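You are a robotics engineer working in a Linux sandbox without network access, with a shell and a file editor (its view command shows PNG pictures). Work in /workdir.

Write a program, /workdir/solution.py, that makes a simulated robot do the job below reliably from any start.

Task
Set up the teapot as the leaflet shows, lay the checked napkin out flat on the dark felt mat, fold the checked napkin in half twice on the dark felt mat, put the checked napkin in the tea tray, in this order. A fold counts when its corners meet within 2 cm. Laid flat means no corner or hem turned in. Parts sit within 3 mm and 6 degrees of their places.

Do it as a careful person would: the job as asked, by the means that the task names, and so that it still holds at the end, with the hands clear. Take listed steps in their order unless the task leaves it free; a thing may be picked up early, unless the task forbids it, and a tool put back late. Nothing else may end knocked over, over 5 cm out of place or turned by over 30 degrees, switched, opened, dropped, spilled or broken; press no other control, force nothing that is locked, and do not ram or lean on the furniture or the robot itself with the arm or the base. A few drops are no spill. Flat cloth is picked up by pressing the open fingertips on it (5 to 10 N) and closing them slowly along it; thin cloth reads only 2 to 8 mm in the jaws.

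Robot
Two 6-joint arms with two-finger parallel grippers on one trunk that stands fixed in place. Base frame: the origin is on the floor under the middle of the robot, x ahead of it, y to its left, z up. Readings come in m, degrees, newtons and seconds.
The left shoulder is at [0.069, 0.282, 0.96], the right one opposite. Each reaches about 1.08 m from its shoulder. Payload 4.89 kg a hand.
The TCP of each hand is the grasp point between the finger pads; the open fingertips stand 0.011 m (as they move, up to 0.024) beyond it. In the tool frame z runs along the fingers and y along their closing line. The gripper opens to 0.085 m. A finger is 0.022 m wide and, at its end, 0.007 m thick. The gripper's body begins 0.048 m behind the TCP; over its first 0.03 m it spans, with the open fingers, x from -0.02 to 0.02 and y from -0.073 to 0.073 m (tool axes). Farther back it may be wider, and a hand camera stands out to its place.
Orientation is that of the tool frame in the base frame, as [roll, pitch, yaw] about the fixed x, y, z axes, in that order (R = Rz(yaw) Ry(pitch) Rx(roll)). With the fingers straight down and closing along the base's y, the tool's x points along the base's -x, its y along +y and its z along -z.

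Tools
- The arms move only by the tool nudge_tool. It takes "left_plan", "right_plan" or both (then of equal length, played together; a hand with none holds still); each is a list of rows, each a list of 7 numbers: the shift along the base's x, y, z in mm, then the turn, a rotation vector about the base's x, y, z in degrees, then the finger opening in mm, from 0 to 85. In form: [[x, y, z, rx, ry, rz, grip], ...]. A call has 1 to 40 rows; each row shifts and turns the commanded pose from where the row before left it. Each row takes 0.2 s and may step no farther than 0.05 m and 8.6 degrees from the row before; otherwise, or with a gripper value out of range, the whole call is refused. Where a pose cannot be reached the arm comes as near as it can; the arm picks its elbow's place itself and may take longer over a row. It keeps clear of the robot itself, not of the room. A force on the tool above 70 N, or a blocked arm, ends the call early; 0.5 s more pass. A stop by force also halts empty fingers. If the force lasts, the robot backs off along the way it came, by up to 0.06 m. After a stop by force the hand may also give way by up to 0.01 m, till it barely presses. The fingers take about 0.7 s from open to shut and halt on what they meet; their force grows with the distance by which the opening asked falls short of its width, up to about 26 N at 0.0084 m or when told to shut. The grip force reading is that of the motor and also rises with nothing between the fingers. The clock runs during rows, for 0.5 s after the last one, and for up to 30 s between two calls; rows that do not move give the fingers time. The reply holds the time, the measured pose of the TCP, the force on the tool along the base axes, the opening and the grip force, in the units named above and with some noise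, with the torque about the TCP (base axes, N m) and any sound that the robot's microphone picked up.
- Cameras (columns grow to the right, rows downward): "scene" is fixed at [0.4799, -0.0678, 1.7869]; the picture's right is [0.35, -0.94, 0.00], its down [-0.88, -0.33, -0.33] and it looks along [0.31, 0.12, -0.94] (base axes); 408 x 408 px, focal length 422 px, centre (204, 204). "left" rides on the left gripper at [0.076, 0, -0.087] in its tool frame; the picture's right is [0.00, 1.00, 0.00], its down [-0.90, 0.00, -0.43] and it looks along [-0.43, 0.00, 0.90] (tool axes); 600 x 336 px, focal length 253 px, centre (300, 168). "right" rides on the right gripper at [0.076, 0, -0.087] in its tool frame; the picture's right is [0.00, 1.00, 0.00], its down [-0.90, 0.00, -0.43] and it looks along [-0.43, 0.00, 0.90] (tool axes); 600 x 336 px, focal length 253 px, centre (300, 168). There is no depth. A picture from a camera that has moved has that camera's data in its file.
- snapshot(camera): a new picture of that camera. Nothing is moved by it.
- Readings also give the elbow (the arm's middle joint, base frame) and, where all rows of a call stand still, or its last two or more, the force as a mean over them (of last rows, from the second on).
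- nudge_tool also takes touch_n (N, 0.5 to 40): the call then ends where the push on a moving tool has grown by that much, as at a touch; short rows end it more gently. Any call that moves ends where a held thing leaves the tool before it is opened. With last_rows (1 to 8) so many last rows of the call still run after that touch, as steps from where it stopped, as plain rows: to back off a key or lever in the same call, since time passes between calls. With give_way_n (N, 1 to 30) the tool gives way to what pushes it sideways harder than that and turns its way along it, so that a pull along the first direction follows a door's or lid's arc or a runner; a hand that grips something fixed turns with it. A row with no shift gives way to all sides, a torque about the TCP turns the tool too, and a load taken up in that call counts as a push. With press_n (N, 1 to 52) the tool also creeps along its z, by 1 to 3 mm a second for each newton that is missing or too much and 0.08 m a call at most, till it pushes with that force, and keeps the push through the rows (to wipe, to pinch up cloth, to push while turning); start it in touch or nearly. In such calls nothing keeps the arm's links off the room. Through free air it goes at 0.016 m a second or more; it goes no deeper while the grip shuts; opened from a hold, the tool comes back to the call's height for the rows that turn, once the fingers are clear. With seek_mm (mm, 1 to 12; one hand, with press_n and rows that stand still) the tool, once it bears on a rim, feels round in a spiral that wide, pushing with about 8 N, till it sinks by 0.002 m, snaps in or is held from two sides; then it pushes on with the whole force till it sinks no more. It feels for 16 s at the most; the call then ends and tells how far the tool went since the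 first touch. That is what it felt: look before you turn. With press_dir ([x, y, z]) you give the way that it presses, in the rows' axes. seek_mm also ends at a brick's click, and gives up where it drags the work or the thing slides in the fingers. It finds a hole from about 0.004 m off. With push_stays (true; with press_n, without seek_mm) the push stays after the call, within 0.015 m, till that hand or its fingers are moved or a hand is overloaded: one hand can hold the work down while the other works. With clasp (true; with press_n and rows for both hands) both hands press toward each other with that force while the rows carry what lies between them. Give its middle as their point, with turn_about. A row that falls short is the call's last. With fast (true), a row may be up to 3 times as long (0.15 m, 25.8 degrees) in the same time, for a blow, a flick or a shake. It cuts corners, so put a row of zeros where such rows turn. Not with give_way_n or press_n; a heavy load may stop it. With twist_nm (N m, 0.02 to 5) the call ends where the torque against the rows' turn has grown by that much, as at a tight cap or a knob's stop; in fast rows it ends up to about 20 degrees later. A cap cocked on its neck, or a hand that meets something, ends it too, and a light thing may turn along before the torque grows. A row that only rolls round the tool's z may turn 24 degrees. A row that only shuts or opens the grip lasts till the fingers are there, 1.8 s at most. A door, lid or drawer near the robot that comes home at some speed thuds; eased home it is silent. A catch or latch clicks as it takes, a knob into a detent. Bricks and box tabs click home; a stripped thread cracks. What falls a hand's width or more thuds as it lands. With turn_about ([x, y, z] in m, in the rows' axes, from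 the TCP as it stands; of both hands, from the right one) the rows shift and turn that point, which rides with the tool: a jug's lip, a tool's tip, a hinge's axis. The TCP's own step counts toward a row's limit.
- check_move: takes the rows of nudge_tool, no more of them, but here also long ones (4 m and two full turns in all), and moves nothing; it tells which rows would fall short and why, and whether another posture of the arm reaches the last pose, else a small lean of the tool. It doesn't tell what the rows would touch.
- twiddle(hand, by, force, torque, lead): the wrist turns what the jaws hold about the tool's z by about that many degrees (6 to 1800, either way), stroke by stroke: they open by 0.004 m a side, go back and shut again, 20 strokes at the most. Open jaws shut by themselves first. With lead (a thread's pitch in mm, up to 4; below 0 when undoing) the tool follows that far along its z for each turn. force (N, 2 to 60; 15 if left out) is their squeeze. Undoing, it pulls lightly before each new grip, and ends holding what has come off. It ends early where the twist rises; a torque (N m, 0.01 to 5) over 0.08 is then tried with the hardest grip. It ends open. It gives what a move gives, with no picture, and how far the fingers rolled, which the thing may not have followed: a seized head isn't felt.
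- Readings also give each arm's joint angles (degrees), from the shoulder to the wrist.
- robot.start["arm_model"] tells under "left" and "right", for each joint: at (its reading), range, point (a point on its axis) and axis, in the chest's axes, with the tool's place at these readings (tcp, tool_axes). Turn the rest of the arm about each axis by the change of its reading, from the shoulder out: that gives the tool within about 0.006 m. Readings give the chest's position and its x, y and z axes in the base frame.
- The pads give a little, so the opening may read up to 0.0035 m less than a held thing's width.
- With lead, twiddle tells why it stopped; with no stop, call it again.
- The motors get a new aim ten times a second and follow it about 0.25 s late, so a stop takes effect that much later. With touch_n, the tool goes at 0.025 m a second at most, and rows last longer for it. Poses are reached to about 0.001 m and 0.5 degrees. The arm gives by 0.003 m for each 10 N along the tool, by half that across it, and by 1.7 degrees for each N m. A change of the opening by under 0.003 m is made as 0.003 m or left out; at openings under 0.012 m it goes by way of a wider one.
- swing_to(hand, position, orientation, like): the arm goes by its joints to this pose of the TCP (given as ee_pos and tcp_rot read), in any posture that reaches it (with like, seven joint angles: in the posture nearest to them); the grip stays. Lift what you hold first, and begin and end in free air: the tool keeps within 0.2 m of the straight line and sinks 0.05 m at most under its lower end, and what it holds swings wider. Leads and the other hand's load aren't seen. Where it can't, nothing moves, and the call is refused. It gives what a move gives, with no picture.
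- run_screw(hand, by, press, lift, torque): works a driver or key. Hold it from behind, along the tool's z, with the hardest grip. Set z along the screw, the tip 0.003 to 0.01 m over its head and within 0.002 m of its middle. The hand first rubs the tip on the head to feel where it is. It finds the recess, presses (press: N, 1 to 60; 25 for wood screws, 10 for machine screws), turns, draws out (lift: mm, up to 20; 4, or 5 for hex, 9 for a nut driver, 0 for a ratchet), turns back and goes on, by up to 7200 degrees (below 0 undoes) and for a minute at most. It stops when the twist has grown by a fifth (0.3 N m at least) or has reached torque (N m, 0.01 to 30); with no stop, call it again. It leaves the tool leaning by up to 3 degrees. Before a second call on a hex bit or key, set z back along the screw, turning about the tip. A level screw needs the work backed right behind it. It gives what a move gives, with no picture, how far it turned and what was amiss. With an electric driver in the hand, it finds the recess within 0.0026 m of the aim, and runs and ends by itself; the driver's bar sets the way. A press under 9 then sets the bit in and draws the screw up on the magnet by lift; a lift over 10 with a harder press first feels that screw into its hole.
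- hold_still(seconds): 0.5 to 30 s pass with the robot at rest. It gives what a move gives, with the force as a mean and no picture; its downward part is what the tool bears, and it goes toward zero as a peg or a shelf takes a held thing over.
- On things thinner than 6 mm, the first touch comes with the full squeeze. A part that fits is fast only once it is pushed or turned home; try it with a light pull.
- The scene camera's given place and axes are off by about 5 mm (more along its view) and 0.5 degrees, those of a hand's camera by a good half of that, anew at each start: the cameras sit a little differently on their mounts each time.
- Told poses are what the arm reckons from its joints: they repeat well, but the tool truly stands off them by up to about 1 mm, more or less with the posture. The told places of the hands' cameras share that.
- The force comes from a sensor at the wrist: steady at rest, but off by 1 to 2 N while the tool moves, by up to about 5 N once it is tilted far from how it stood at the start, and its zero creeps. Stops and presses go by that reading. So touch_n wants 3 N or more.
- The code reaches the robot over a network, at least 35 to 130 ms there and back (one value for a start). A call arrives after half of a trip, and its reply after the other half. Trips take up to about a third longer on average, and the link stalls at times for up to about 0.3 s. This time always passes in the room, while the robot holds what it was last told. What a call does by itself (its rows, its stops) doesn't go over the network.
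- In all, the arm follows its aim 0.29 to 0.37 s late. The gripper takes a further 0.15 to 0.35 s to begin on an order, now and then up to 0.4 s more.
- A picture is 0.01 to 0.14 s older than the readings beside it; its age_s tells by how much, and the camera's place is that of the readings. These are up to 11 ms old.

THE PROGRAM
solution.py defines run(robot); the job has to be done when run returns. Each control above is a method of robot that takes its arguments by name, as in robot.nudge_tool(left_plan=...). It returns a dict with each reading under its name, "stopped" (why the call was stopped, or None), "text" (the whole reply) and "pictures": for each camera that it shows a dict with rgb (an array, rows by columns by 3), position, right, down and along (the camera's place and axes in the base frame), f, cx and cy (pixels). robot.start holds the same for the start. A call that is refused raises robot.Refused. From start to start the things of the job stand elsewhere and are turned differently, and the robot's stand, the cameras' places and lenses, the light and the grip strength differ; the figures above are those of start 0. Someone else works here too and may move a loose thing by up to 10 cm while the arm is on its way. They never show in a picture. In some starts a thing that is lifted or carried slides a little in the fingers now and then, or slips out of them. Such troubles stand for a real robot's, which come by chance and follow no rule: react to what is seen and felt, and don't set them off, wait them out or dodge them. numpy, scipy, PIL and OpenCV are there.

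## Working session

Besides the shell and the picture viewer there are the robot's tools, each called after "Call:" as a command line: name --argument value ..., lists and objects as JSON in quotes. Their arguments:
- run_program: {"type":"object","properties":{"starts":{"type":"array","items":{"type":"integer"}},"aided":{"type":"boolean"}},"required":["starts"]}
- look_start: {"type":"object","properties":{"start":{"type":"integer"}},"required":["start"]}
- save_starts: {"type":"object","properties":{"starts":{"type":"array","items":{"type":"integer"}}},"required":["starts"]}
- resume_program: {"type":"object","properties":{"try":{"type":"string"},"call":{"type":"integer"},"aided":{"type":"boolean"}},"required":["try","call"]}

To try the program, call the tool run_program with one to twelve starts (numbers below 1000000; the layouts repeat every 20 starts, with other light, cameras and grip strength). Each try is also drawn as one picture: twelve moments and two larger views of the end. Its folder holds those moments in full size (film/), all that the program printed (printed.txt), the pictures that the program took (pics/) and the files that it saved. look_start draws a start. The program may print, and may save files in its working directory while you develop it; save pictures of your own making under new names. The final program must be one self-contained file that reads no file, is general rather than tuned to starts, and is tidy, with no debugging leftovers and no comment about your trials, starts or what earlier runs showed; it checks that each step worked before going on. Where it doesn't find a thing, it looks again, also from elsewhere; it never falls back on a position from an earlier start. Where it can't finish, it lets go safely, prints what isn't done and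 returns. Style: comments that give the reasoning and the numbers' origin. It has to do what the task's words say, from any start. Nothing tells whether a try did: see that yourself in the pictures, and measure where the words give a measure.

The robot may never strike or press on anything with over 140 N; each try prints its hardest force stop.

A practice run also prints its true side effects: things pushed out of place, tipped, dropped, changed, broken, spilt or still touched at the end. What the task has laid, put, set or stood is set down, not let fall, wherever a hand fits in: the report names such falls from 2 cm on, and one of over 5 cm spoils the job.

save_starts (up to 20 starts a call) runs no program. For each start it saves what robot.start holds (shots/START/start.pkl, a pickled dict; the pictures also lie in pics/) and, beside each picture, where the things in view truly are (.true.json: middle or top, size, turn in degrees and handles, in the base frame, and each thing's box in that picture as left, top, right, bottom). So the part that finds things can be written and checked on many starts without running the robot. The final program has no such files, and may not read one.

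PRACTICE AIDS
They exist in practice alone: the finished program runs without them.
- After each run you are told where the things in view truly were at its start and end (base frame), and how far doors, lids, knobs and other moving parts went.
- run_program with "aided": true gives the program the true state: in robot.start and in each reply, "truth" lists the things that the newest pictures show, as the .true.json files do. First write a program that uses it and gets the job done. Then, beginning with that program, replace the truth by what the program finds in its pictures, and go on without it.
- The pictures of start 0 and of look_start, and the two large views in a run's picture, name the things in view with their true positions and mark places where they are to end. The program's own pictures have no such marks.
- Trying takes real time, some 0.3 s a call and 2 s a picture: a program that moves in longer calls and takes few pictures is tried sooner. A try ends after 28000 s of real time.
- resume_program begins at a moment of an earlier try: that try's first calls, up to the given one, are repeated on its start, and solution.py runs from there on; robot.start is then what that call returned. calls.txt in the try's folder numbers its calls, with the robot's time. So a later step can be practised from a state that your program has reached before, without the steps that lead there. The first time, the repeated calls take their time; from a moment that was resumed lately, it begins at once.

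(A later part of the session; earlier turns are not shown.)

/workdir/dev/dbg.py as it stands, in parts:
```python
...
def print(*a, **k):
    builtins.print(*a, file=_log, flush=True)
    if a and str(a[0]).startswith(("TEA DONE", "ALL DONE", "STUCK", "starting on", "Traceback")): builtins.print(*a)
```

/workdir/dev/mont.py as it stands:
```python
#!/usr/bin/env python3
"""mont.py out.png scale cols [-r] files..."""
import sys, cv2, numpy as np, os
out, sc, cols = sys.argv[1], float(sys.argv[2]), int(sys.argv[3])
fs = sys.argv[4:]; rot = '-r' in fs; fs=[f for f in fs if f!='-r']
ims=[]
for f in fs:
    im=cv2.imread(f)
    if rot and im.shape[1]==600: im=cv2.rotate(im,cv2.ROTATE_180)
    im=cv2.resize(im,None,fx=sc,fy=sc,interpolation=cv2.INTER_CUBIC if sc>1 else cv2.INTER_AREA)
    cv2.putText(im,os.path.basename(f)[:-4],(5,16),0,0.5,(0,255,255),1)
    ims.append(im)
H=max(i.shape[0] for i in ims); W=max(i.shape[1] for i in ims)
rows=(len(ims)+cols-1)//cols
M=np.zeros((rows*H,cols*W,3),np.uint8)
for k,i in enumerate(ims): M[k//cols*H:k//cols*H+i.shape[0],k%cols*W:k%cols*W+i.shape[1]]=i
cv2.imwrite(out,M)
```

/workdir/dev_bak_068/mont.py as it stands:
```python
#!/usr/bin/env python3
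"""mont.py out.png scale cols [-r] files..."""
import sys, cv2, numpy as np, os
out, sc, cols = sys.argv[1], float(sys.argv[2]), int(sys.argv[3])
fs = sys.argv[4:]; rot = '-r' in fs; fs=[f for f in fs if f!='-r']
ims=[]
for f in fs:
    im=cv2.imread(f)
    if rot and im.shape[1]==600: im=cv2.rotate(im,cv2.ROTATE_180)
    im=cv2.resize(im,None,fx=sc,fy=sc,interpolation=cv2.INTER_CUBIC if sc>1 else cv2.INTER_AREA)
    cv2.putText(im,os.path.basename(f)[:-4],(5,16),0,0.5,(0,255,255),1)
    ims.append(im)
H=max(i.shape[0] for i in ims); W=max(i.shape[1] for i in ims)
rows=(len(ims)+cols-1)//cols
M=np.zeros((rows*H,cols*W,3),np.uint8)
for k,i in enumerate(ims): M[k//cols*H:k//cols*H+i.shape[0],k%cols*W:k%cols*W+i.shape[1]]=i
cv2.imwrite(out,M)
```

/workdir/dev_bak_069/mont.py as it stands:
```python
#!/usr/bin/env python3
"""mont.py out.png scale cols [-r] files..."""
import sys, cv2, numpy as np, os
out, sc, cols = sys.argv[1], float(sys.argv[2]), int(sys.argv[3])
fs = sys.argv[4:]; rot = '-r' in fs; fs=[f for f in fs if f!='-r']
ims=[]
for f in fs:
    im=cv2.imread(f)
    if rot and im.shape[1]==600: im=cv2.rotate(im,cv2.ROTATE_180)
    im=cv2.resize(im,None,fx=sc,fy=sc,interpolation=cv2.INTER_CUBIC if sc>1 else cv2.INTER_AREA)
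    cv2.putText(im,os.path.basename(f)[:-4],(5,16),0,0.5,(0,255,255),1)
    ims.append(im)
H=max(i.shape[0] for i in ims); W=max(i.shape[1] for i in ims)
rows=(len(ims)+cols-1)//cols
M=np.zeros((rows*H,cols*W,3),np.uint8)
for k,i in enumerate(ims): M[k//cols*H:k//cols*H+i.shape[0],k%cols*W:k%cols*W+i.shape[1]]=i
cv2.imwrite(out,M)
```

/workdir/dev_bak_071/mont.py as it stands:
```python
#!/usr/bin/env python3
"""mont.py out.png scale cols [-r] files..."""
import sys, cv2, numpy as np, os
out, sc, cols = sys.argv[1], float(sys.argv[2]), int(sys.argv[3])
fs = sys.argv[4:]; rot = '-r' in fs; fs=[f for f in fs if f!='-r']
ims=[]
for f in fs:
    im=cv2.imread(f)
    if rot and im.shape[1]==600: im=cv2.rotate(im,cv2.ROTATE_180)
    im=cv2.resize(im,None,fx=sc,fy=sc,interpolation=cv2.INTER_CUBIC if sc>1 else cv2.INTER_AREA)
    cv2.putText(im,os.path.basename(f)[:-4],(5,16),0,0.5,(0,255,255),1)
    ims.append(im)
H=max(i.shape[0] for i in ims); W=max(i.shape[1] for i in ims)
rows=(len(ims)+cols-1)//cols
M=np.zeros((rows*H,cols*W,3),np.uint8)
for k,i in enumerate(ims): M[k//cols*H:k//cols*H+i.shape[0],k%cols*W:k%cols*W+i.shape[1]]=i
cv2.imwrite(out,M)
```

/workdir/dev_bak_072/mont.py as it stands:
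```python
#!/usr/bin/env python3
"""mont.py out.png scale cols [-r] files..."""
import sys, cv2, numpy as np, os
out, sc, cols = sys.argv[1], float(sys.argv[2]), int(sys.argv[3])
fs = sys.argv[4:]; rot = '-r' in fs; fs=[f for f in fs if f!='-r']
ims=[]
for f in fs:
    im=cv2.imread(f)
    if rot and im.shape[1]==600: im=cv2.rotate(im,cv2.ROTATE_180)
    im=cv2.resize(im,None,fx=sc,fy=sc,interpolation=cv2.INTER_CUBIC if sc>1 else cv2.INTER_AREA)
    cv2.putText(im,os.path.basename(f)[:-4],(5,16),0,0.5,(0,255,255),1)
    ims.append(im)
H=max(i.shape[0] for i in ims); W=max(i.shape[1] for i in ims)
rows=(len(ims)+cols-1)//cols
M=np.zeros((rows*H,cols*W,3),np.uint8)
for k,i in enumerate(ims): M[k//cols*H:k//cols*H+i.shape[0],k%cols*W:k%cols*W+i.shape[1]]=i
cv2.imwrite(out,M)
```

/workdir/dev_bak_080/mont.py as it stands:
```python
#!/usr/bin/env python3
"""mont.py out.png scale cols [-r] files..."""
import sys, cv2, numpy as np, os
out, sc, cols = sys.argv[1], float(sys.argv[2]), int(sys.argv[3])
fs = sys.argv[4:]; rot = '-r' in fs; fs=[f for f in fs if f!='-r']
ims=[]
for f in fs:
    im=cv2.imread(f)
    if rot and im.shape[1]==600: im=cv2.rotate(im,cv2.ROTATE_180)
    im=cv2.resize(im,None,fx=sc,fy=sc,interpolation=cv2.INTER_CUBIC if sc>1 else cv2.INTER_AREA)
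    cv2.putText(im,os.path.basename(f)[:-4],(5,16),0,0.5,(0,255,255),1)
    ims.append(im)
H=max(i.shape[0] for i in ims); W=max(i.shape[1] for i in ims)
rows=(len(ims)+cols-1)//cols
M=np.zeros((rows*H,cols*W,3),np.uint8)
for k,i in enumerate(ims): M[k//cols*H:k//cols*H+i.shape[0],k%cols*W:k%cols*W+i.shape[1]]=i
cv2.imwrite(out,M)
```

Call:
run_program --starts '[112,113,114,115,116,117,118,119,122,124,126,129]' --aided true

```text
start 112: the program ran to its end; ended at 1251 s after 595 calls; force stops 0; side effects: none; picture: runs/096_start112/film.png
truly, at the start (base frame, m): tealight glass middle [0.742, -0.153, 0.749], turned 172.0 degrees; tealight middle [0.859, -0.149, 0.751], turned -97.0 degrees; warmer cross middle [0.683, 0.106, 0.75], turned 59.0 degrees; teapot middle [0.88, 0.068, 0.781], turned 3.0 degrees; tea infuser middle [1.001, -0.102, 0.773], turned 61.0 degrees; teapot lid middle [0.621, -0.093, 0.756], turned 93.0 degrees; checked napkin middle [0.809, 0.329, 0.76], its own corners [[0.788, 0.431, 0.741], [0.756, 0.305, 0.743], [0.813, 0.231, 0.741], [0.85, 0.375, 0.741]], 27% lying open; dark felt mat top [0.828, -0.03, 0.743], turned 180.0 degrees; tea tray top [0.843, -0.36, 0.746], turned 180.0 degrees; tea tray middle [0.843, -0.36, 0.752], turned -90.0 degrees
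truly, at the end (base frame, m): tealight glass middle [0.971, -0.36, 0.758], turned 147.0 degrees; tealight middle [0.971, -0.36, 0.764], turned -112.0 degrees; warmer cross middle [0.97, -0.36, 0.789], turned 0.0 degrees; teapot middle [0.971, -0.358, 0.834], turned -90.0 degrees; tea infuser middle [0.971, -0.36, 0.852], turned 47.0 degrees; teapot lid middle [0.972, -0.36, 0.891], turned 67.0 degrees; checked napkin middle [0.835, -0.066, 0.749], its own corners [[0.895, -0.009, 0.744], [0.904, -0.003, 0.747], [0.906, -0.001, 0.748], [0.88, -0.011, 0.766]], 27% lying open; dark felt mat top [0.828, -0.03, 0.743], turned 180.0 degrees; tea tray top [0.843, -0.36, 0.746], turned 180.0 degrees; tea tray middle [0.843, -0.36, 0.752], turned -90.0 degrees; tea set leaflet middle [1.169, -0.156, 0.873], turned -89.0 degrees; tea warmer middle [0.971, -0.36, 0.768], turned -90.0 degrees
TEA DONE 366.6
starting on the napkin again: the corners do not meet
STUCK TimeUp()

start 113: the program ran to its end; ended at 1254 s after 567 calls; force stops 0; side effects: none; picture: runs/096_start113/film.png
truly, at the start (base frame, m): tealight glass middle [0.715, -0.113, 0.749], turned 80.0 degrees; tealight middle [0.657, -0.196, 0.751], turned 58.0 degrees; warmer cross middle [0.716, 0.099, 0.75], turned -143.0 degrees; teapot middle [0.931, 0.011, 0.781], turned 115.0 degrees; tea infuser middle [0.927, -0.154, 0.773], turned 3.0 degrees; teapot lid middle [0.842, -0.15, 0.759], turned 177.0 degrees; checked napkin middle [0.847, 0.278, 0.756], its own corners [[0.785, 0.392, 0.741], [0.798, 0.27, 0.743], [0.857, 0.138, 0.745], [0.923, 0.351, 0.741]], 38% lying open; dark felt mat top [0.828, -0.03, 0.743], turned 180.0 degrees; tea tray top [0.843, -0.36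, 0.746], turned 180.0 degrees
truly, at the end (base frame, m): tealight glass middle [0.971, -0.36, 0.758], turned 58.0 degrees; tealight middle [0.97, -0.36, 0.764], turned -6.0 degrees; warmer cross middle [0.97, -0.36, 0.789], turned 180.0 degrees; teapot middle [0.969, -0.359, 0.834], turned -90.0 degrees; tea infuser middle [0.97, -0.36, 0.852], turned -11.0 degrees; teapot lid middle [0.971, -0.36, 0.891], turned 162.0 degrees; checked napkin middle [0.846, -0.014, 0.747], its own corners [[0.743, 0.143, 0.744], [0.737, -0.108, 0.755], [0.98, -0.127, 0.761], [0.979, 0.077, 0.744]], 76% lying open; dark felt mat top [0.828, -0.03, 0.743], turned 180.0 degrees; tea tray top [0.843, -0.36, 0.746], turned 180.0 degrees
TEA DONE 356.2
starting on the napkin again: it does not come out flat
starting on the napkin again: it does not come out flat
STUCK TimeUp()

start 114: the program ran to its end; ended at 1001 s after 593 calls; force stops 0; side effects: none; picture: runs/096_start114/film.png
truly, at the start (base frame, m): tealight glass middle [0.713, -0.222, 0.749], turned 45.0 degrees; tealight middle [0.983, -0.206, 0.751], turned -133.0 degrees; warmer cross middle [0.757, -0.084, 0.75], turned -16.0 degrees; teapot middle [0.962, -0.058, 0.781], turned -4.0 degrees; tea infuser middle [0.891, -0.208, 0.773], turned 111.0 degrees; teapot lid middle [0.87, 0.064, 0.759], turned -111.0 degrees; checked napkin middle [0.844, 0.24, 0.755], its own corners [[0.797, 0.345, 0.741], [0.814, 0.224, 0.741], [0.883, 0.107, 0.741], [0.896, 0.313, 0.741]], 36% lying open; dark felt mat top [0.828, -0.08, 0.743], turned -180.0 degrees; tea tray top [0.843, -0.41, 0.746], turned -180.0 degrees; tea tray middle [0.843, -0.41, 0.752], turned -90.0 degrees
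truly, at the end (base frame, m): tealight glass middle [0.971, -0.412, 0.758], turned 30.0 degrees; tealight middle [0.971, -0.412, 0.764], turned -145.0 degrees; warmer cross middle [0.971, -0.411, 0.789], turned 2.0 degrees; teapot middle [0.971, -0.411, 0.834], turned -89.0 degrees; tea infuser middle [0.972, -0.413, 0.852], turned 96.0 degrees; teapot lid middle [0.972, -0.412, 0.891], turned -143.0 degrees; checked napkin middle [0.777, -0.41, 0.748], its own corners [[0.704, -0.349, 0.749], [0.709, -0.347, 0.749], [0.708, -0.351, 0.752], [0.707, -0.353, 0.747]], 27% lying open; dark felt mat top [0.828, -0.08, 0.743], turned -180.0 degrees; tea tray top [0.843, -0.41, 0.746], turned -180.0 degrees
TEA DONE 573.7
ALL DONE 998.0

start 115: the program ran to its end; ended at 1034 s after 506 calls; force stops 0; side effects: none; picture: runs/096_start115/film.png
truly, at the start (base frame, m): tealight glass middle [0.823, 0.168, 0.749], turned 99.0 degrees; tealight middle [0.924, -0.092, 0.751], turned -139.0 degrees; warmer cross middle [0.67, 0.049, 0.75], turned -171.0 degrees; teapot middle [0.916, 0.046, 0.781], turned 89.0 degrees; tea infuser middle [0.794, 0.083, 0.773], turned 12.0 degrees; teapot lid middle [0.716, -0.102, 0.759], turned -150.0 degrees; checked napkin middle [0.833, 0.335, 0.758], its own corners [[0.843, 0.445, 0.741], [0.804, 0.326, 0.743], [0.809, 0.24, 0.741], [0.897, 0.381, 0.741]], 30% lying open; dark felt mat top [0.828, 0.02, 0.743], turned 180.0 degrees; tea tray top [0.843, -0.31, 0.746], turned 180.0 degrees; tea tray middle [0.843, -0.31, 0.752], turned -90.0 degrees
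truly, at the end (base frame, m): tealight glass middle [0.971, -0.31, 0.758], turned 53.0 degrees; tealight middle [0.97, -0.31, 0.764], turned 161.0 degrees; warmer cross middle [0.97, -0.311, 0.789], turned 180.0 degrees; teapot middle [0.97, -0.309, 0.834], turned -89.0 degrees; tea infuser middle [0.97, -0.311, 0.852], turned -9.0 degrees; teapot lid middle [0.971, -0.31, 0.891], turned -168.0 degrees; checked napkin middle [0.776, -0.309, 0.75], its own corners [[0.713, -0.244, 0.748], [0.707, -0.246, 0.747], [0.707, -0.251, 0.758], [0.719, -0.245, 0.747]], 27% lying open; dark felt mat top [0.828, 0.02, 0.743], turned 180.0 degrees; tea tray top [0.843, -0.31, 0.746], turned 180.0 degrees
TEA DONE 377.3
starting on the napkin again: it does not come out flat
starting on the napkin again: a corner could not be pinched up
ALL DONE 1031.2

start 116: the program ran to its end; ended at 1045 s after 526 calls; force stops 0; side effects: none; picture: runs/096_start116/film.png
truly, at the start (base frame, m): tealight glass middle [0.917, -0.122, 0.749], turned 145.0 degrees; tealight middle [0.687, -0.081, 0.751], turned 84.0 degrees; warmer cross middle [0.784, 0.048, 0.75], turned 143.0 degrees; teapot middle [0.973, 0.07, 0.781], turned -123.0 degrees; tea infuser middle [0.686, -0.163, 0.773], turned -25.0 degrees; teapot lid middle [0.788, -0.095, 0.759], turned -117.0 degrees; checked napkin middle [0.897, 0.302, 0.761], its own corners [[0.834, 0.384, 0.764], [0.878, 0.276, 0.743], [0.935, 0.21, 0.741], [0.908, 0.385, 0.741]], 27% lying open; dark felt mat top [0.828, -0.03, 0.743], turned 180.0 degrees; tea tray top [0.843, -0.36, 0.746], turned 180.0 degrees; tea tray middle [0.843, -0.36, 0.752], turned -90.0 degrees
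truly, at the end (base frame, m): tealight glass middle [0.97, -0.36, 0.758], turned 77.0 degrees; tealight middle [0.97, -0.36, 0.764], turned 14.0 degrees; warmer cross middle [0.971, -0.36, 0.789], turned 90.0 degrees; teapot middle [0.972, -0.359, 0.834], turned -89.0 degrees; tea infuser middle [0.973, -0.361, 0.852], turned -42.0 degrees; teapot lid middle [0.974, -0.361, 0.891], turned -138.0 degrees; checked napkin middle [0.774, -0.362, 0.749], its own corners [[0.702, -0.304, 0.754], [0.706, -0.304, 0.747], [0.703, -0.303, 0.747], [0.704, -0.303, 0.748]], 27% lying open; dark felt mat top [0.828, -0.03, 0.743], turned 180.0 degrees; tea tray top [0.843, -0.36, 0.746], turned 180.0 degrees
TEA DONE 387.8
starting on the napkin again: a corner could not be pinched up
ALL DONE 1041.6

start 117: the program ran to its end; ended at 744 s after 374 calls; force stops 0; side effects: none; picture: runs/096_start117/film.png
truly, at the start (base frame, m): tealight glass middle [0.716, -0.044, 0.749], turned 76.0 degrees; tealight middle [0.789, -0.03, 0.751], turned -80.0 degrees; warmer cross middle [0.759, 0.074, 0.75], turned -85.0 degrees; teapot middle [0.935, 0.087, 0.781], turned 85.0 degrees; tea infuser middle [0.893, -0.076, 0.773], turned 134.0 degrees; teapot lid middle [0.799, -0.114, 0.759], turned 10.0 degrees; checked napkin middle [0.867, 0.291, 0.757], its own corners [[0.846, 0.403, 0.741], [0.838, 0.269, 0.741], [0.849, 0.213, 0.741], [0.922, 0.352, 0.741]], 29% lying open; dark felt mat top [0.828, -0.03, 0.743], turned 180.0 degrees; tea tray top [0.843, -0.36, 0.746], turned 180.0 degrees; tea tray middle [0.843, -0.36, 0.752], turned -90.0 degrees
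truly, at the end (base frame, m): tealight glass middle [0.971, -0.36, 0.758], turned 49.0 degrees; tealight middle [0.97, -0.36, 0.764], turned -149.0 degrees; warmer cross middle [0.97, -0.36, 0.789], turned -90.0 degrees; teapot middle [0.971, -0.359, 0.834], turned -89.0 degrees; tea infuser middle [0.972, -0.36, 0.852], turned 115.0 degrees; teapot lid middle [0.973, -0.36, 0.891], turned -9.0 degrees; checked napkin middle [0.772, -0.361, 0.749], its own corners [[0.707, -0.298, 0.748], [0.723, -0.316, 0.749], [0.7, -0.3, 0.752], [0.708, -0.299, 0.747]], 26% lying open; dark felt mat top [0.828, -0.03, 0.743], turned 180.0 degrees; tea tray top [0.843, -0.36, 0.746], turned 180.0 degrees
TEA DONE 345.4
ALL DONE 740.7

start 118: the program ran to its end; ended at 1252 s after 639 calls; force stops 0; side effects: none; picture: runs/096_start118/film.png
truly, at the start (base frame, m): tealight glass middle [0.673, -0.158, 0.749], turned -154.0 degrees; tealight middle [0.649, -0.067, 0.751], turned 100.0 degrees; warmer cross middle [0.75, 0.012, 0.75], turned 177.0 degrees; teapot middle [0.907, 0.057, 0.781], turned -93.0 degrees; tea infuser middle [0.892, -0.145, 0.773], turned -95.0 degrees; teapot lid middle [0.801, -0.107, 0.759], turned 4.0 degrees; checked napkin middle [0.878, 0.301, 0.761], its own corners [[0.836, 0.397, 0.741], [0.839, 0.275, 0.743], [0.878, 0.229, 0.763], [0.928, 0.349, 0.741]], 26% lying open; dark felt mat top [0.828, -0.03, 0.743], turned 180.0 degrees; tea tray top [0.843, -0.36, 0.746], turned 180.0 degrees; tea tray middle [0.843, -0.36, 0.752], turned -90.0 degrees; tea warmer middle [0.971, -0.36, 0.768], turned -90.0 degrees
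truly, at the end (base frame, m): teapot middle [0.971, -0.358, 0.834], turned -90.0 degrees; tea infuser middle [0.971, -0.36, 0.852], turned -109.0 degrees; teapot lid middle [0.972, -0.359, 0.891], turned -12.0 degrees; checked napkin middle [0.803, 0.042, 0.749], its own corners [[0.928, -0.063, 0.764], [0.817, 0.094, 0.772], [0.731, 0.036, 0.744], [0.675, -0.043, 0.758]], 59% lying open; dark felt mat top [0.828, -0.03, 0.743], turned 180.0 degrees; tea tray top [0.843, -0.36, 0.746], turned 180.0 degrees; tea set leaflet middle [1.156, 0.013, 0.873], turned -83.0 degrees; tea warmer middle [0.971, -0.36, 0.768], turned -90.0 degrees; tea tray middle [0.843, -0.36, 0.752], turned -90.0 degrees
TEA DONE 309.5
starting on the napkin again: the folded napkin could not be taken up with its corners together
starting on the napkin again: it does not come out flat
STUCK TimeUp()

start 119: the program ran to its end; ended at 1251 s after 597 calls; force stops 0; side effects: none; picture: runs/096_start119/film.png
truly, at the start (base frame, m): tealight glass middle [0.687, -0.189, 0.749], turned -126.0 degrees; tealight middle [0.723, -0.113, 0.751], turned 4.0 degrees; warmer cross middle [0.757, 0.021, 0.75], turned -15.0 degrees; teapot middle [0.964, -0.008, 0.781], turned 7.0 degrees; tea infuser middle [0.908, -0.121, 0.773], turned -179.0 degrees; teapot lid middle [0.8, -0.101, 0.759], turned 5.0 degrees; checked napkin middle [0.844, 0.31, 0.759], its own corners [[0.864, 0.411, 0.741], [0.805, 0.308, 0.741], [0.833, 0.217, 0.741], [0.89, 0.34, 0.741]], 30% lying open; dark felt mat top [0.828, -0.03, 0.743], turned 180.0 degrees; tea tray top [0.843, -0.36, 0.746], turned 180.0 degrees
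truly, at the end (base frame, m): warmer cross middle [0.97, -0.36, 0.789], turned -90.0 degrees; teapot middle [0.971, -0.359, 0.834], turned -89.0 degrees; tea infuser middle [0.972, -0.36, 0.852], turned 167.0 degrees; teapot lid middle [0.973, -0.36, 0.891], turned -13.0 degrees; checked napkin middle [0.847, -0.083, 0.752], its own corners [[0.873, -0.09, 0.745], [0.914, -0.089, 0.744], [0.893, 0.007, 0.753], [0.899, -0.008, 0.744]], 31% lying open; dark felt mat top [0.828, -0.03, 0.743], turned 180.0 degrees; tea tray top [0.843, -0.36, 0.746], turned 180.0 degrees
TEA DONE 345.5
starting on the napkin again: the corners do not meet
starting on the napkin again: the corners do not meet
STUCK TimeUp()

start 122: the program ran to its end; ended at 1184 s after 614 calls; force stops 0; side effects: none; picture: runs/096_start122/film.png
truly, at the start (base frame, m): tealight glass middle [0.927, -0.132, 0.749], turned 135.0 degrees; tealight middle [0.686, -0.18, 0.751], turned -68.0 degrees; warmer cross middle [0.661, -0.021, 0.75], turned 125.0 degrees; teapot middle [0.962, -0.008, 0.781], turned 20.0 degrees; tea infuser middle [0.807, -0.158, 0.773], turned 4.0 degrees; teapot lid middle [0.793, -0.004, 0.759], turned -169.0 degrees; checked napkin middle [0.885, 0.279, 0.758], its own corners [[0.853, 0.394, 0.741], [0.839, 0.276, 0.743], [0.888, 0.16, 0.741], [0.915, 0.322, 0.741]], 32% lying open; dark felt mat top [0.828, -0.03, 0.743], turned 180.0 degrees; tea tray top [0.843, -0.36, 0.746], turned 180.0 degrees; tea tray middle [0.843, -0.36, 0.752], turned -90.0 degrees
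truly, at the end (base frame, m): tealight glass middle [0.971, -0.36, 0.758], turned 115.0 degrees; tealight middle [0.971, -0.36, 0.764], turned -98.0 degrees; warmer cross middle [0.97, -0.361, 0.789], turned 90.0 degrees; teapot middle [0.971, -0.36, 0.834], turned -89.0 degrees; tea infuser middle [0.972, -0.361, 0.852], turned -11.0 degrees; teapot lid middle [0.973, -0.361, 0.891], turned 164.0 degrees; checked napkin middle [0.773, -0.354, 0.749], its own corners [[0.702, -0.297, 0.76], [0.708, -0.295, 0.749], [0.701, -0.293, 0.751], [0.706, -0.294, 0.755]], 26% lying open; dark felt mat top [0.828, -0.03, 0.743], turned 180.0 degrees; tea tray top [0.843, -0.36, 0.746], turned 180.0 degrees
TEA DONE 361.0
starting on the napkin again: the corners do not meet
ALL DONE 1180.0

start 124: the program ran to its end; ended at 816 s after 420 calls; force stops 0; side effects: none; picture: runs/096_start124/film.png
truly, at the start (base frame, m): tealight glass middle [0.646, -0.201, 0.749], turned -111.0 degrees; tealight middle [0.833, -0.253, 0.751], turned -98.0 degrees; warmer cross middle [0.73, -0.063, 0.75], turned -102.0 degrees; teapot middle [0.942, -0.09, 0.781], turned 131.0 degrees; tea infuser middle [0.747, -0.221, 0.773], turned 59.0 degrees; teapot lid middle [0.948, -0.255, 0.759], turned 104.0 degrees; checked napkin middle [0.815, 0.193, 0.757], its own corners [[0.764, 0.285, 0.743], [0.777, 0.164, 0.743], [0.816, 0.112, 0.743], [0.869, 0.241, 0.741]], 30% lying open; dark felt mat top [0.828, -0.13, 0.743], turned 180.0 degrees; tea tray top [0.843, -0.46, 0.746], turned 180.0 degrees; tea tray middle [0.843, -0.46, 0.752], turned -90.0 degrees
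truly, at the end (base frame, m): tealight glass middle [0.97, -0.46, 0.758], turned -135.0 degrees; tealight middle [0.969, -0.46, 0.764], turned -111.0 degrees; warmer cross middle [0.971, -0.461, 0.789], turned -90.0 degrees; teapot middle [0.97, -0.46, 0.834], turned -90.0 degrees; tea infuser middle [0.97, -0.462, 0.852], turned 41.0 degrees; teapot lid middle [0.971, -0.462, 0.891], turned 91.0 degrees; checked napkin middle [0.768, -0.459, 0.749], its own corners [[0.699, -0.398, 0.747], [0.701, -0.397, 0.748], [0.699, -0.399, 0.756], [0.701, -0.4, 0.746]], 27% lying open; dark felt mat top [0.828, -0.13, 0.743], turned 180.0 degrees; tea tray top [0.843, -0.46, 0.746], turned 180.0 degrees
TEA DONE 383.7
ALL DONE 813.0

start 126: the program ran to its end; ended at 1122 s after 578 calls; force stops 0; side effects: none; picture: runs/096_start126/film.png
truly, at the start (base frame, m): tealight glass middle [0.933, -0.15, 0.749], turned -108.0 degrees; tealight middle [0.999, -0.013, 0.751], turned 115.0 degrees; warmer cross middle [0.765, 0.065, 0.75], turned -92.0 degrees; teapot middle [0.908, 0.011, 0.781], turned -90.0 degrees; tea infuser middle [0.698, -0.092, 0.773], turned 26.0 degrees; teapot lid middle [0.795, -0.135, 0.759], turned -32.0 degrees; checked napkin middle [0.803, 0.327, 0.759], its own corners [[0.783, 0.429, 0.741], [0.772, 0.307, 0.743], [0.78, 0.251, 0.756], [0.863, 0.396, 0.741]], 27% lying open; dark felt mat top [0.828, -0.03, 0.743], turned 180.0 degrees; tea tray top [0.843, -0.36, 0.746], turned 180.0 degrees
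truly, at the end (base frame, m): tealight glass middle [0.971, -0.36, 0.758], turned -136.0 degrees; tealight middle [0.971, -0.36, 0.764], turned 53.0 degrees; warmer cross middle [0.971, -0.361, 0.789], turned -90.0 degrees; teapot middle [0.971, -0.359, 0.834], turned -90.0 degrees; tea infuser middle [0.971, -0.361, 0.852], turned 2.0 degrees; teapot lid middle [0.972, -0.361, 0.891], turned -49.0 degrees; checked napkin middle [0.778, -0.36, 0.75], its own corners [[0.71, -0.303, 0.757], [0.709, -0.304, 0.747], [0.705, -0.302, 0.749], [0.713, -0.299, 0.755]], 26% lying open; dark felt mat top [0.828, -0.03, 0.743], turned 180.0 degrees; tea tray top [0.843, -0.36, 0.746], turned 180.0 degrees
TEA DONE 380.8
starting on the napkin again: it does not come out flat
ALL DONE 1118.9

start 129: the program ran to its end; ended at 852 s after 427 calls; force stops 0; side effects: none; picture: runs/096_start129/film.png
truly, at the start (base frame, m): tealight glass middle [0.746, -0.242, 0.749], turned 35.0 degrees; tealight middle [0.654, -0.281, 0.751], turned -117.0 degrees; warmer cross middle [0.751, -0.1, 0.75], turned 9.0 degrees; teapot middle [0.937, -0.046, 0.781], turned -133.0 degrees; tea infuser middle [0.953, -0.228, 0.773], turned 27.0 degrees; teapot lid middle [0.844, -0.253, 0.759], turned -165.0 degrees; checked napkin middle [0.889, 0.186, 0.757], its own corners [[0.815, 0.287, 0.741], [0.854, 0.181, 0.743], [0.978, 0.052, 0.748], [0.906, 0.233, 0.741]], 38% lying open; dark felt mat top [0.828, -0.13, 0.743], turned -180.0 degrees; tea tray top [0.843, -0.46, 0.746], turned -180.0 degrees; tea tray middle [0.843, -0.46, 0.752], turned -90.0 degrees
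truly, at the end (base frame, m): tealight middle [0.97, -0.461, 0.764], turned -171.0 degrees; warmer cross middle [0.97, -0.46, 0.789], turned 0.0 degrees; teapot middle [0.97, -0.459, 0.834], turned -90.0 degrees; tea infuser middle [0.971, -0.461, 0.852], turned 12.0 degrees; teapot lid middle [0.972, -0.461, 0.891], turned -175.0 degrees; checked napkin middle [0.771, -0.452, 0.748], its own corners [[0.7, -0.394, 0.751], [0.704, -0.395, 0.747], [0.697, -0.393, 0.748], [0.701, -0.392, 0.751]], 27% lying open; dark felt mat top [0.828, -0.13, 0.743], turned -180.0 degrees; tea tray top [0.843, -0.46, 0.746], turned 180.0 degrees
TEA DONE 391.7
ALL DONE 848.8
```

```bash
cd /workdir/dev; cat brief.py | head -40; python brief.py 096 112 113 115 116 117 | cut -c1-260
```

```text
import sys,re,ast,numpy as np,glob
run=sys.argv[1]
for s in sys.argv[2:]:
    out=[];K=None;n=''
    for l in open(f'/workdir/runs/{run}_start{s}/log.txt'):
        l=l.strip()
        m=re.match(r'(\d+)(\w+) t ([\d.]+) .*?K (\[\[.*?\]\])',l)
        if m: n=m[1];K=np.array(ast.literal_eval(m[4]));t=float(m[3]); 
        if m and m[2] in('f2no',): out.append('f2no')
        if l.startswith('flat?'):
            w=l.split(); b=re.findall(r'\[.*?\]',l); out.append(f'[{n}]{w[1]}/{int(float(w[2])*1000)}{"" if w[3]=="True" else "OUT"}b{b[1].replace(" ","")}')
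        elif l.startswith('folded?'):
            h=re.findall(r'[\d.]+',l); D=np.linalg.norm(K[:,None]-K,axis=2)
            d=np.sort(D,1)[:,1].max() if D.max()>150 else D.max()
            out.append(f'F[{n}]{float(h[0])*1000:.0f}x{float(h[1])*1000:.0f}=>{d:.0f}(z{K[:,2].max()-744})')
        elif l.startswith('shut'): out.append('s'+'+'.join(x[0]+y for x,y in re.findall(r"'(\w+)', ([\d.]+)",l)))
        elif l.startswith('short'): out.append('sh'+','.join('%.0f'%float(x) for x in re.findall(r'-?[\d.]+',l)[:2])+'c'+l.split()[-1])
        elif l.startswith('NIP'): out.append(l.replace(' ','_'))
        elif l.startswith('tip '): out.append('tip'+l.split()[1])
        elif l.startswith('kite'): out.append('kite'+l.split()[1])
        elif l.startswith(('lost','REACH','STUCK','starting','ALL','TEA')): out.append('<'+l[:60].replace('starting on the napkin again','AGAIN')+'>')
    print(s,':',' '.join(out))
112 : <TEA DONE 366.6> sl2.1 kite0.317 sr2.1 tip0.24 sl5.9 sl2.4 [12]0.843/20b[2,3,0,0] [12]0.843/20b[2,3,0,0] [13]0.961/8b[0,0,11,0] [14]0.966/5b[0,1,7,1] sl2.1+r2.4 F[16]140x285=>39(z17) sr3.5+l0.0 sl2.4 F[25]152x171=>81(z0) <AGAIN: the corners do not meet> 
113 : <TEA DONE 356.2> sl2.4 kite0.306 sr2.0 tip0.226 sl2.0 [11]0.698/32b[2,24,0,0] [11]0.698/32b[2,24,0,0] [12]0.942/8b[0,23,0,0] [12]0.942/8b[0,23,0,0] [13]0.942/10b[0,24,0,0] [13]0.942/10b[0,24,0,0] [14]0.945/6OUTb[0,20,0,0] [14]0.945/6OUTb[0,20,0,0] [15]0.
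115 : <TEA DONE 377.3> sl2.0 kite0.338 sr2.0 tip0.227 sl2.4 [11]0.583/22b[2,13,0,6] [11]0.583/22b[2,13,0,6] <AGAIN: it does not come out flat> sl2.0 kite0.324 <AGAIN: a corner could not be pinched > sl2.0 kite0.341 sr2.4 tip0.236 sl2.0 [26]0.751/27b[6,13,0,0] 
116 : <TEA DONE 387.8> sl2.0 kite0.343 sr2.0 tip0.238 sl0.0 sl1.3 sl2.8 sl1.5 <AGAIN: a corner could not be pinched > sl2.4 kite0.351 sr2.0 tip0.228 sl2.0 [22]0.86/25b[0,8,0,0] [22]0.86/25b[0,8,0,0] [23]0.951/6b[0,9,0,1] [23]0.951/6b[0,9,0,1] [24]0.966/8b[0,12
117 : <TEA DONE 345.4> sl2.5 kite0.353 sr2.5 tip0.233 sl2.5 [11]0.783/22b[0,10,0,0] [11]0.783/22b[0,10,0,0] [12]0.955/10b[0,10,0,0] [13]0.956/8b[0,2,0,0] sl2.0+r2.0 F[15]140x280=>30(z4) sr2.0+l2.5 F[21]147x148=>28(z8) sh6,2c0.338 F[22]143x147=>31(z3) sh-0,-0c0
```

```bash
cd /workdir/dev; python brief.py 096 112 113 115 116 117 118 119 122 126 114 124 129 | python -c "
import sys,re
for l in sys.stdin:
    w=l.split(); o=[]
    for x in w:
        if not o or x!=o[-1] or not x.startswith('['): o.append(x)
    print(' '.join(o)); print()
"
```

```text
112 : <TEA DONE 366.6> sl2.1 kite0.317 sr2.1 tip0.24 sl5.9 sl2.4 [12]0.843/20b[2,3,0,0] [13]0.961/8b[0,0,11,0] [14]0.966/5b[0,1,7,1] sl2.1+r2.4 F[16]140x285=>39(z17) sr3.5+l0.0 sl2.4 F[25]152x171=>81(z0) <AGAIN: the corners do not meet> sl8.0 kite0.252 sl0.0 sl2.1 kite0.247 sl6.3 kite0.286 sl1.8 kite0.314 sr2.1 tip0.216 sl2.4 [43]0.78/29b[2,0,0,0] [44]0.956/10b[1,0,0,12] [45]0.96/6b[1,0,0,8] sl2.1+r2.1 F[47]142x281=>29(z20) sr7.7+l2.8 <STUCK TimeUp()>

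113 : <TEA DONE 356.2> sl2.4 kite0.306 sr2.0 tip0.226 sl2.0 [11]0.698/32b[2,24,0,0] [12]0.942/8b[0,23,0,0] [13]0.942/10b[0,24,0,0] [14]0.945/6OUTb[0,20,0,0] [15]0.943/9b[1,22,0,0] [16]0.945/6OUTb[0,20,0,0] <AGAIN: it does not come out flat> sl2.4 kite0.345 sr6.1 tip0.221 sl2.0 [28]0.707/44b[1,21,0,0] [29]0.92/11OUTb[0,19,0,0] [30]0.956/4b[0,18,0,4] [31]0.975/7b[0,15,1,3] [32]0.974/6OUTb[0,14,3,0] [33]0.973/5b[0,15,1,3] [34]0.976/5b[0,15,4,2] [35]0.975/6OUTb[0,14,3,1] [36]0.971/4b[0,15,5,4] [37]0.971/4b[0,15,5,5] [38]0.97/6OUTb[0,14,4,2] <AGAIN: it does not come out flat> sl2.4 kite0.349 sr2.4 tip0.222 sl2.0 <STUCK TimeUp()>

115 : <TEA DONE 377.3> sl2.0 kite0.338 sr2.0 tip0.227 sl2.4 [11]0.583/22b[2,13,0,6] <AGAIN: it does not come out flat> sl2.0 kite0.324 <AGAIN: a corner could not be pinched > sl2.0 kite0.341 sr2.4 tip0.236 sl2.0 [26]0.751/27b[6,13,0,0] [27]0.956/10b[0,11,0,0] [28]0.968/9OUTb[0,6,0,0] [29]0.971/9b[0,8,0,0] sl2.0+r2.0 F[31]140x284=>10(z9) sr6.8+l2.8 F[37]145x152=>23(z11) sh5,2c0.341 F[38]146x149=>22(z10) sh3,1c0.339 sr2.8 sh5,-0c0.341 F[42]142x147=>17(z14) sh1,0c0.337 <ALL DONE 1031.2>

116 : <TEA DONE 387.8> sl2.0 kite0.343 sr2.0 tip0.238 sl0.0 sl1.3 sl2.8 sl1.5 <AGAIN: a corner could not be pinched > sl2.4 kite0.351 sr2.0 tip0.228 sl2.0 [22]0.86/25b[0,8,0,0] [23]0.951/6b[0,9,0,1] [24]0.966/8b[0,12,0,2] [25]0.973/5b[0,8,2,0] sl2.4+r2.4 F[27]140x282=>4(z5) sr1.5+l2.8 sr4.3 F[36]141x149=>11(z6) sh10,1c0.355 F[37]142x143=>13(z5) sh4,2c0.352 sr3.2 sh5,3c0.35 F[41]141x143=>8(z10) sh2,0c0.353 <ALL DONE 1041.6>

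117 : <TEA DONE 345.4> sl2.5 kite0.353 sr2.5 tip0.233 sl2.5 [11]0.783/22b[0,10,0,0] [12]0.955/10b[0,10,0,0] [13]0.956/8b[0,2,0,0] sl2.0+r2.0 F[15]140x280=>30(z4) sr2.0+l2.5 F[21]147x148=>28(z8) sh6,2c0.338 F[22]143x147=>31(z3) sh-0,-0c0.333 sr3.1 sh1,1c0.342 F[26]142x142=>28(z8) sh1,0c0.336 <ALL DONE 740.7>

118 : <TEA DONE 309.5> sl2.7 kite0.34 sr1.5 sr2.5 tip0.223 sl3.2 sl2.0 [13]0.772/22b[2,8,0,0] [14]0.947/10b[0,9,0,0] [15]0.949/12b[1,10,0,0] [16]0.955/9OUTb[1,11,0,0] [17]0.952/11b[1,10,0,0] [18]0.958/8b[1,10,0,0] [19]0.965/8OUTb[1,4,0,1] [20]0.957/10b[1,3,0,0] sl2.0+r2.5 F[22]140x285=>10(z7) sr2.7+l0.0 sl3.5 F[31]148x149=>28(z8) sh2,12c0.331 sr2.0 sh12,8c0.341 F[34]141x155=>24(z6) sh12,7c0.341 F[35]145x146=>25(z9) sh1,5c0.34 sr2.0 sh15,4c0.328 F[38]140x156=>25(z6) sh15,4c0.323 F[39]142x145=>25(z7) sh1,2c0.341 sr2.0 sh17,4c0.315 F[42]144x159=>31(z5) sh17,5c0.309 F[43]143x158=>38(z3) sh13,3c0.337 F[44]142x157=>40(z3) sh1,-0c0.329 sr1.5 F[46]142x156=>39(z6) sh3,2c0.344 F[47]142x156=>39(z5) sh0,-0c0.335 sr0.8 F[49]140x154=>38(z5) <AGAIN: the folded napkin could not be> sl2.0 kite0.324 sr2.0 tip0.216 sl2.0 [60]0.557/32b[1,7,32,1] <AGAIN: it does not come out flat> <STUCK TimeUp()>

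119 : <TEA DONE 345.5> sl2.0 kite0.334 sr2.0 tip0.226 sl2.0 [11]0.849/19b[2,0,0,0] [12]0.97/6b[0,0,0,0] [13]0.972/8b[0,0,0,0] sl2.0+r2.4 F[15]140x284=>16(z12) sr2.4+l2.7 F[21]143x161=>30(z6) <AGAIN: the corners do not meet> sl2.0 kite0.242 sl2.7 kite0.275 sl2.4 kite0.266 sl2.0 kite0.332 sr2.4 tip0.216 sl2.4 [38]0.712/36b[4,4,0,0] [39]0.932/23b[2,5,1,0] [40]0.973/8b[3,6,1,0] [41]0.979/7b[3,6,0,0] sl2.0+r2.0 F[43]140x282=>13(z12) sr1.6+l2.0 sr2.0+l2.0 sl2.0 F[56]169x182=>99(z9) <AGAIN: the corners do not meet> <STUCK TimeUp()>

122 : <TEA DONE 361.0> sl2.0 kite0.332 sr2.0 tip0.241 sl2.0 [11]0.826/31b[2,3,0,0] [12]0.973/8b[0,0,0,0] [13]0.973/8b[0,1,1,0] sl2.0+r2.0 F[15]140x285=>10(z5) sr2.0+l0.0 sl2.0 sl2.0 F[27]180x199=>150(z21) <AGAIN: the corners do not meet> sl2.0 kite0.338 sr2.4 tip0.233 sl4.4 sl2.0 [39]0.678/31OUTb[0,0,0,0] [40]0.954/10b[0,1,1,0] [41]0.976/6b[0,1,6,0] [42]0.976/7b[0,1,6,1] sl2.0+r2.0 F[44]142x287=>11(z10) sr1.6+l2.0 sr3.6+l2.4 F[54]141x150=>16(z15) sh12,4c0.308 F[55]142x142=>14(z10) sh3,3c0.345 sr2.8 sh4,3c0.342 F[59]140x142=>13(z16) sh3,2c0.339 <ALL DONE 1180.0>

126 : <TEA DONE 380.8> sl2.0 kite0.324 sr2.0 tip0.242 sl5.2 sl5.6 sl2.0 [13]0.764/28OUTb[0,2,0,0] [14]0.954/6b[0,0,20,0] [15]0.966/7OUTb[0,0,22,0] [16]0.969/5b[0,0,21,0] <AGAIN: it does not come out flat> sl2.0 kite0.338 sr2.3 tip0.233 sl2.0 [28]0.729/38b[0,3,0,0] [29]0.967/7b[0,3,0,0] [30]0.971/8OUTb[0,5,0,0] [31]0.979/8b[0,4,0,1] sl2.0+r2.0 F[33]143x281=>6(z6) sr1.6+l2.9 sr2.9 F[42]148x150=>17(z9) sh9,10c0.347 F[43]146x149=>22(z10) sh7,8c0.354 F[44]148x149=>29(z7) sh2,9c0.333 sr3.2 sh5,7c0.356 F[48]143x144=>10(z13) sh2,6c0.35 <ALL DONE 1118.9>

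114 : <TEA DONE 573.7> sl2.0 kite0.351 sr2.0 tip0.236 sl2.0 [11]0.811/28b[0,1,0,0] [12]0.974/6b[0,0,0,0] [13]0.974/6b[0,0,1,0] sl2.0+r2.0 F[15]143x281=>4(z3) sr1.6+l2.9 sr2.0 F[24]146x146=>12(z5) sh5,5c0.333 F[25]142x144=>16(z3) sh1,4c0.346 sr4.0 sh3,4c0.351 F[29]142x144=>7(z8) sh3,3c0.349 <ALL DONE 998.0>

124 : <TEA DONE 383.7> sl2.4 kite0.335 sr1.9 tip0.244 sl1.9 [11]0.855/16b[0,11,0,0] [12]0.953/6b[0,10,0,0] [13]0.96/8b[0,10,0,0] [14]0.974/7b[0,4,0,0] sl1.9+r1.9 F[17]141x282=>10(z10) sr2.7+l3.5 F[23]141x145=>11(z10) sh3,2c0.348 F[24]142x145=>13(z8) sh1,2c0.346 sr4.9 sh2,3c0.335 F[28]140x143=>10(z12) sh2,1c0.344 <ALL DONE 813.0>

129 : <TEA DONE 391.7> sl1.6 kite0.35 sr2.1 tip0.24 sl2.1 [11]0.843/24b[2,2,0,0] [12]0.961/7b[1,2,0,0] [13]0.962/7b[0,3,0,0] sl2.1+r2.1 F[16]142x282=>5(z4) sr4.8+l2.8 F[22]142x149=>11(z5) sh10,3c0.343 F[23]142x144=>14(z3) sh1,4c0.349 sr3.9 sh9,-1c0.248 F[26]141x143=>8(z4) sh2,4c0.351 sr3.2 sh3,4c0.349 F[30]141x142=>7(z7) sh3,4c0.349 <ALL DONE 848.8>
```

```bash
cd /workdir/runs; python ../dev/mont.py /workdir/v/a.png 1 4 096_start117/{13look,14drape,15look,21look}.png 096_start112/{14look,15drape,16look,25look}.png 096_start112/{45look,47look}.png 096_start119/{15look,21look}.png; grep -hE "^(13|14|15|21)" 096_start117/log.txt | cut -c1-220;  grep -hE "^(14|15|16|25|45|46|47)" 096_start112/log.txt | cut -c1-220; grep -hE "^(13|14|15|21)" 096_start119/log.txt | cut -c1-220
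```

```text
13look t 569.3 open 0.98 top 0.754 K [[677, 131, 749], [654, -139, 754], [926, -171, 747], [948, 100, 746]] near 272.0 all 391.0
14drape t 600.8 open 0.17 K [[780, 168, 759], [975, -3, 761], [1009, 10, 763], [788, 174, 765]] tips [[794, 162, 878], [979, 13, 878]] w [2.0, 2.0]
15look t 618.6 open 0.53 top 0.749 K [[749, 132, 744], [935, -44, 744], [965, -45, 748], [752, 129, 745]] near 30.0 all 279.0
21look t 682.0 open 0.27 top 0.765 K [[905, -9, 746], [886, -23, 746], [894, 3, 752], [894, -7, 744]] near 18.0 all 28.0
14look t 610.2 open 0.99 top 0.759 K [[676, 137, 744], [657, -139, 748], [929, -155, 744], [926, 96, 759]] near 272.0 all 386.0
15drape t 644.2 open 0.15 K [[775, 171, 756], [991, 0, 753], [1006, 8, 761], [817, 171, 775]] tips [[795, 164, 878], [980, 15, 877]] w [2.1, 2.4]
16look t 662.1 open 0.53 top 0.761 K [[747, 135, 746], [965, -36, 744], [966, -42, 744], [758, 101, 761]] near 39.0 all 282.0
25look t 750.3 open 0.29 top 0.774 K [[929, -32, 744], [930, -38, 744], [896, -2, 744], [849, -29, 744]] near 54.0 all 81.0
45look t 1139.2 open 0.97 top 0.761 K [[928, 98, 746], [655, 81, 748], [678, -196, 744], [939, -158, 761]] near 274.0 all 386.0
46drape t 1169.9 open 0.16 K [[786, 179, 767], [783, 169, 758], [1007, 12, 761], [1002, 41, 773]] tips [[796, 164, 878], [980, 17, 877]] w [2.1, 2.1]
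47look t 1187.8 open 0.51 top 0.764 K [[746, 130, 747], [748, 130, 744], [964, -43, 749], [940, -37, 764]] near 29.0 all 278.0
13look t 568.2 open 1.0 top 0.753 K [[676, 137, 747], [655, -139, 750], [931, -161, 747], [946, 108, 753]] near 277.0 all 392.0
14drape t 602.0 open 0.18 K [[774, 174, 758], [988, 3, 755], [1006, 12, 762], [806, 196, 770]] tips [[792, 165, 879], [979, 14, 878]] w [2.0, 2.4]
15look t 619.8 open 0.52 top 0.758 K [[742, 134, 744], [958, -38, 744], [962, -42, 749], [748, 126, 756]] near 16.0 all 282.0
21look t 679.8 open 0.28 top 0.771 K [[896, -26, 744], [901, -5, 744], [895, 0, 750], [892, -29, 744]] near 10.0 all 30.0
```

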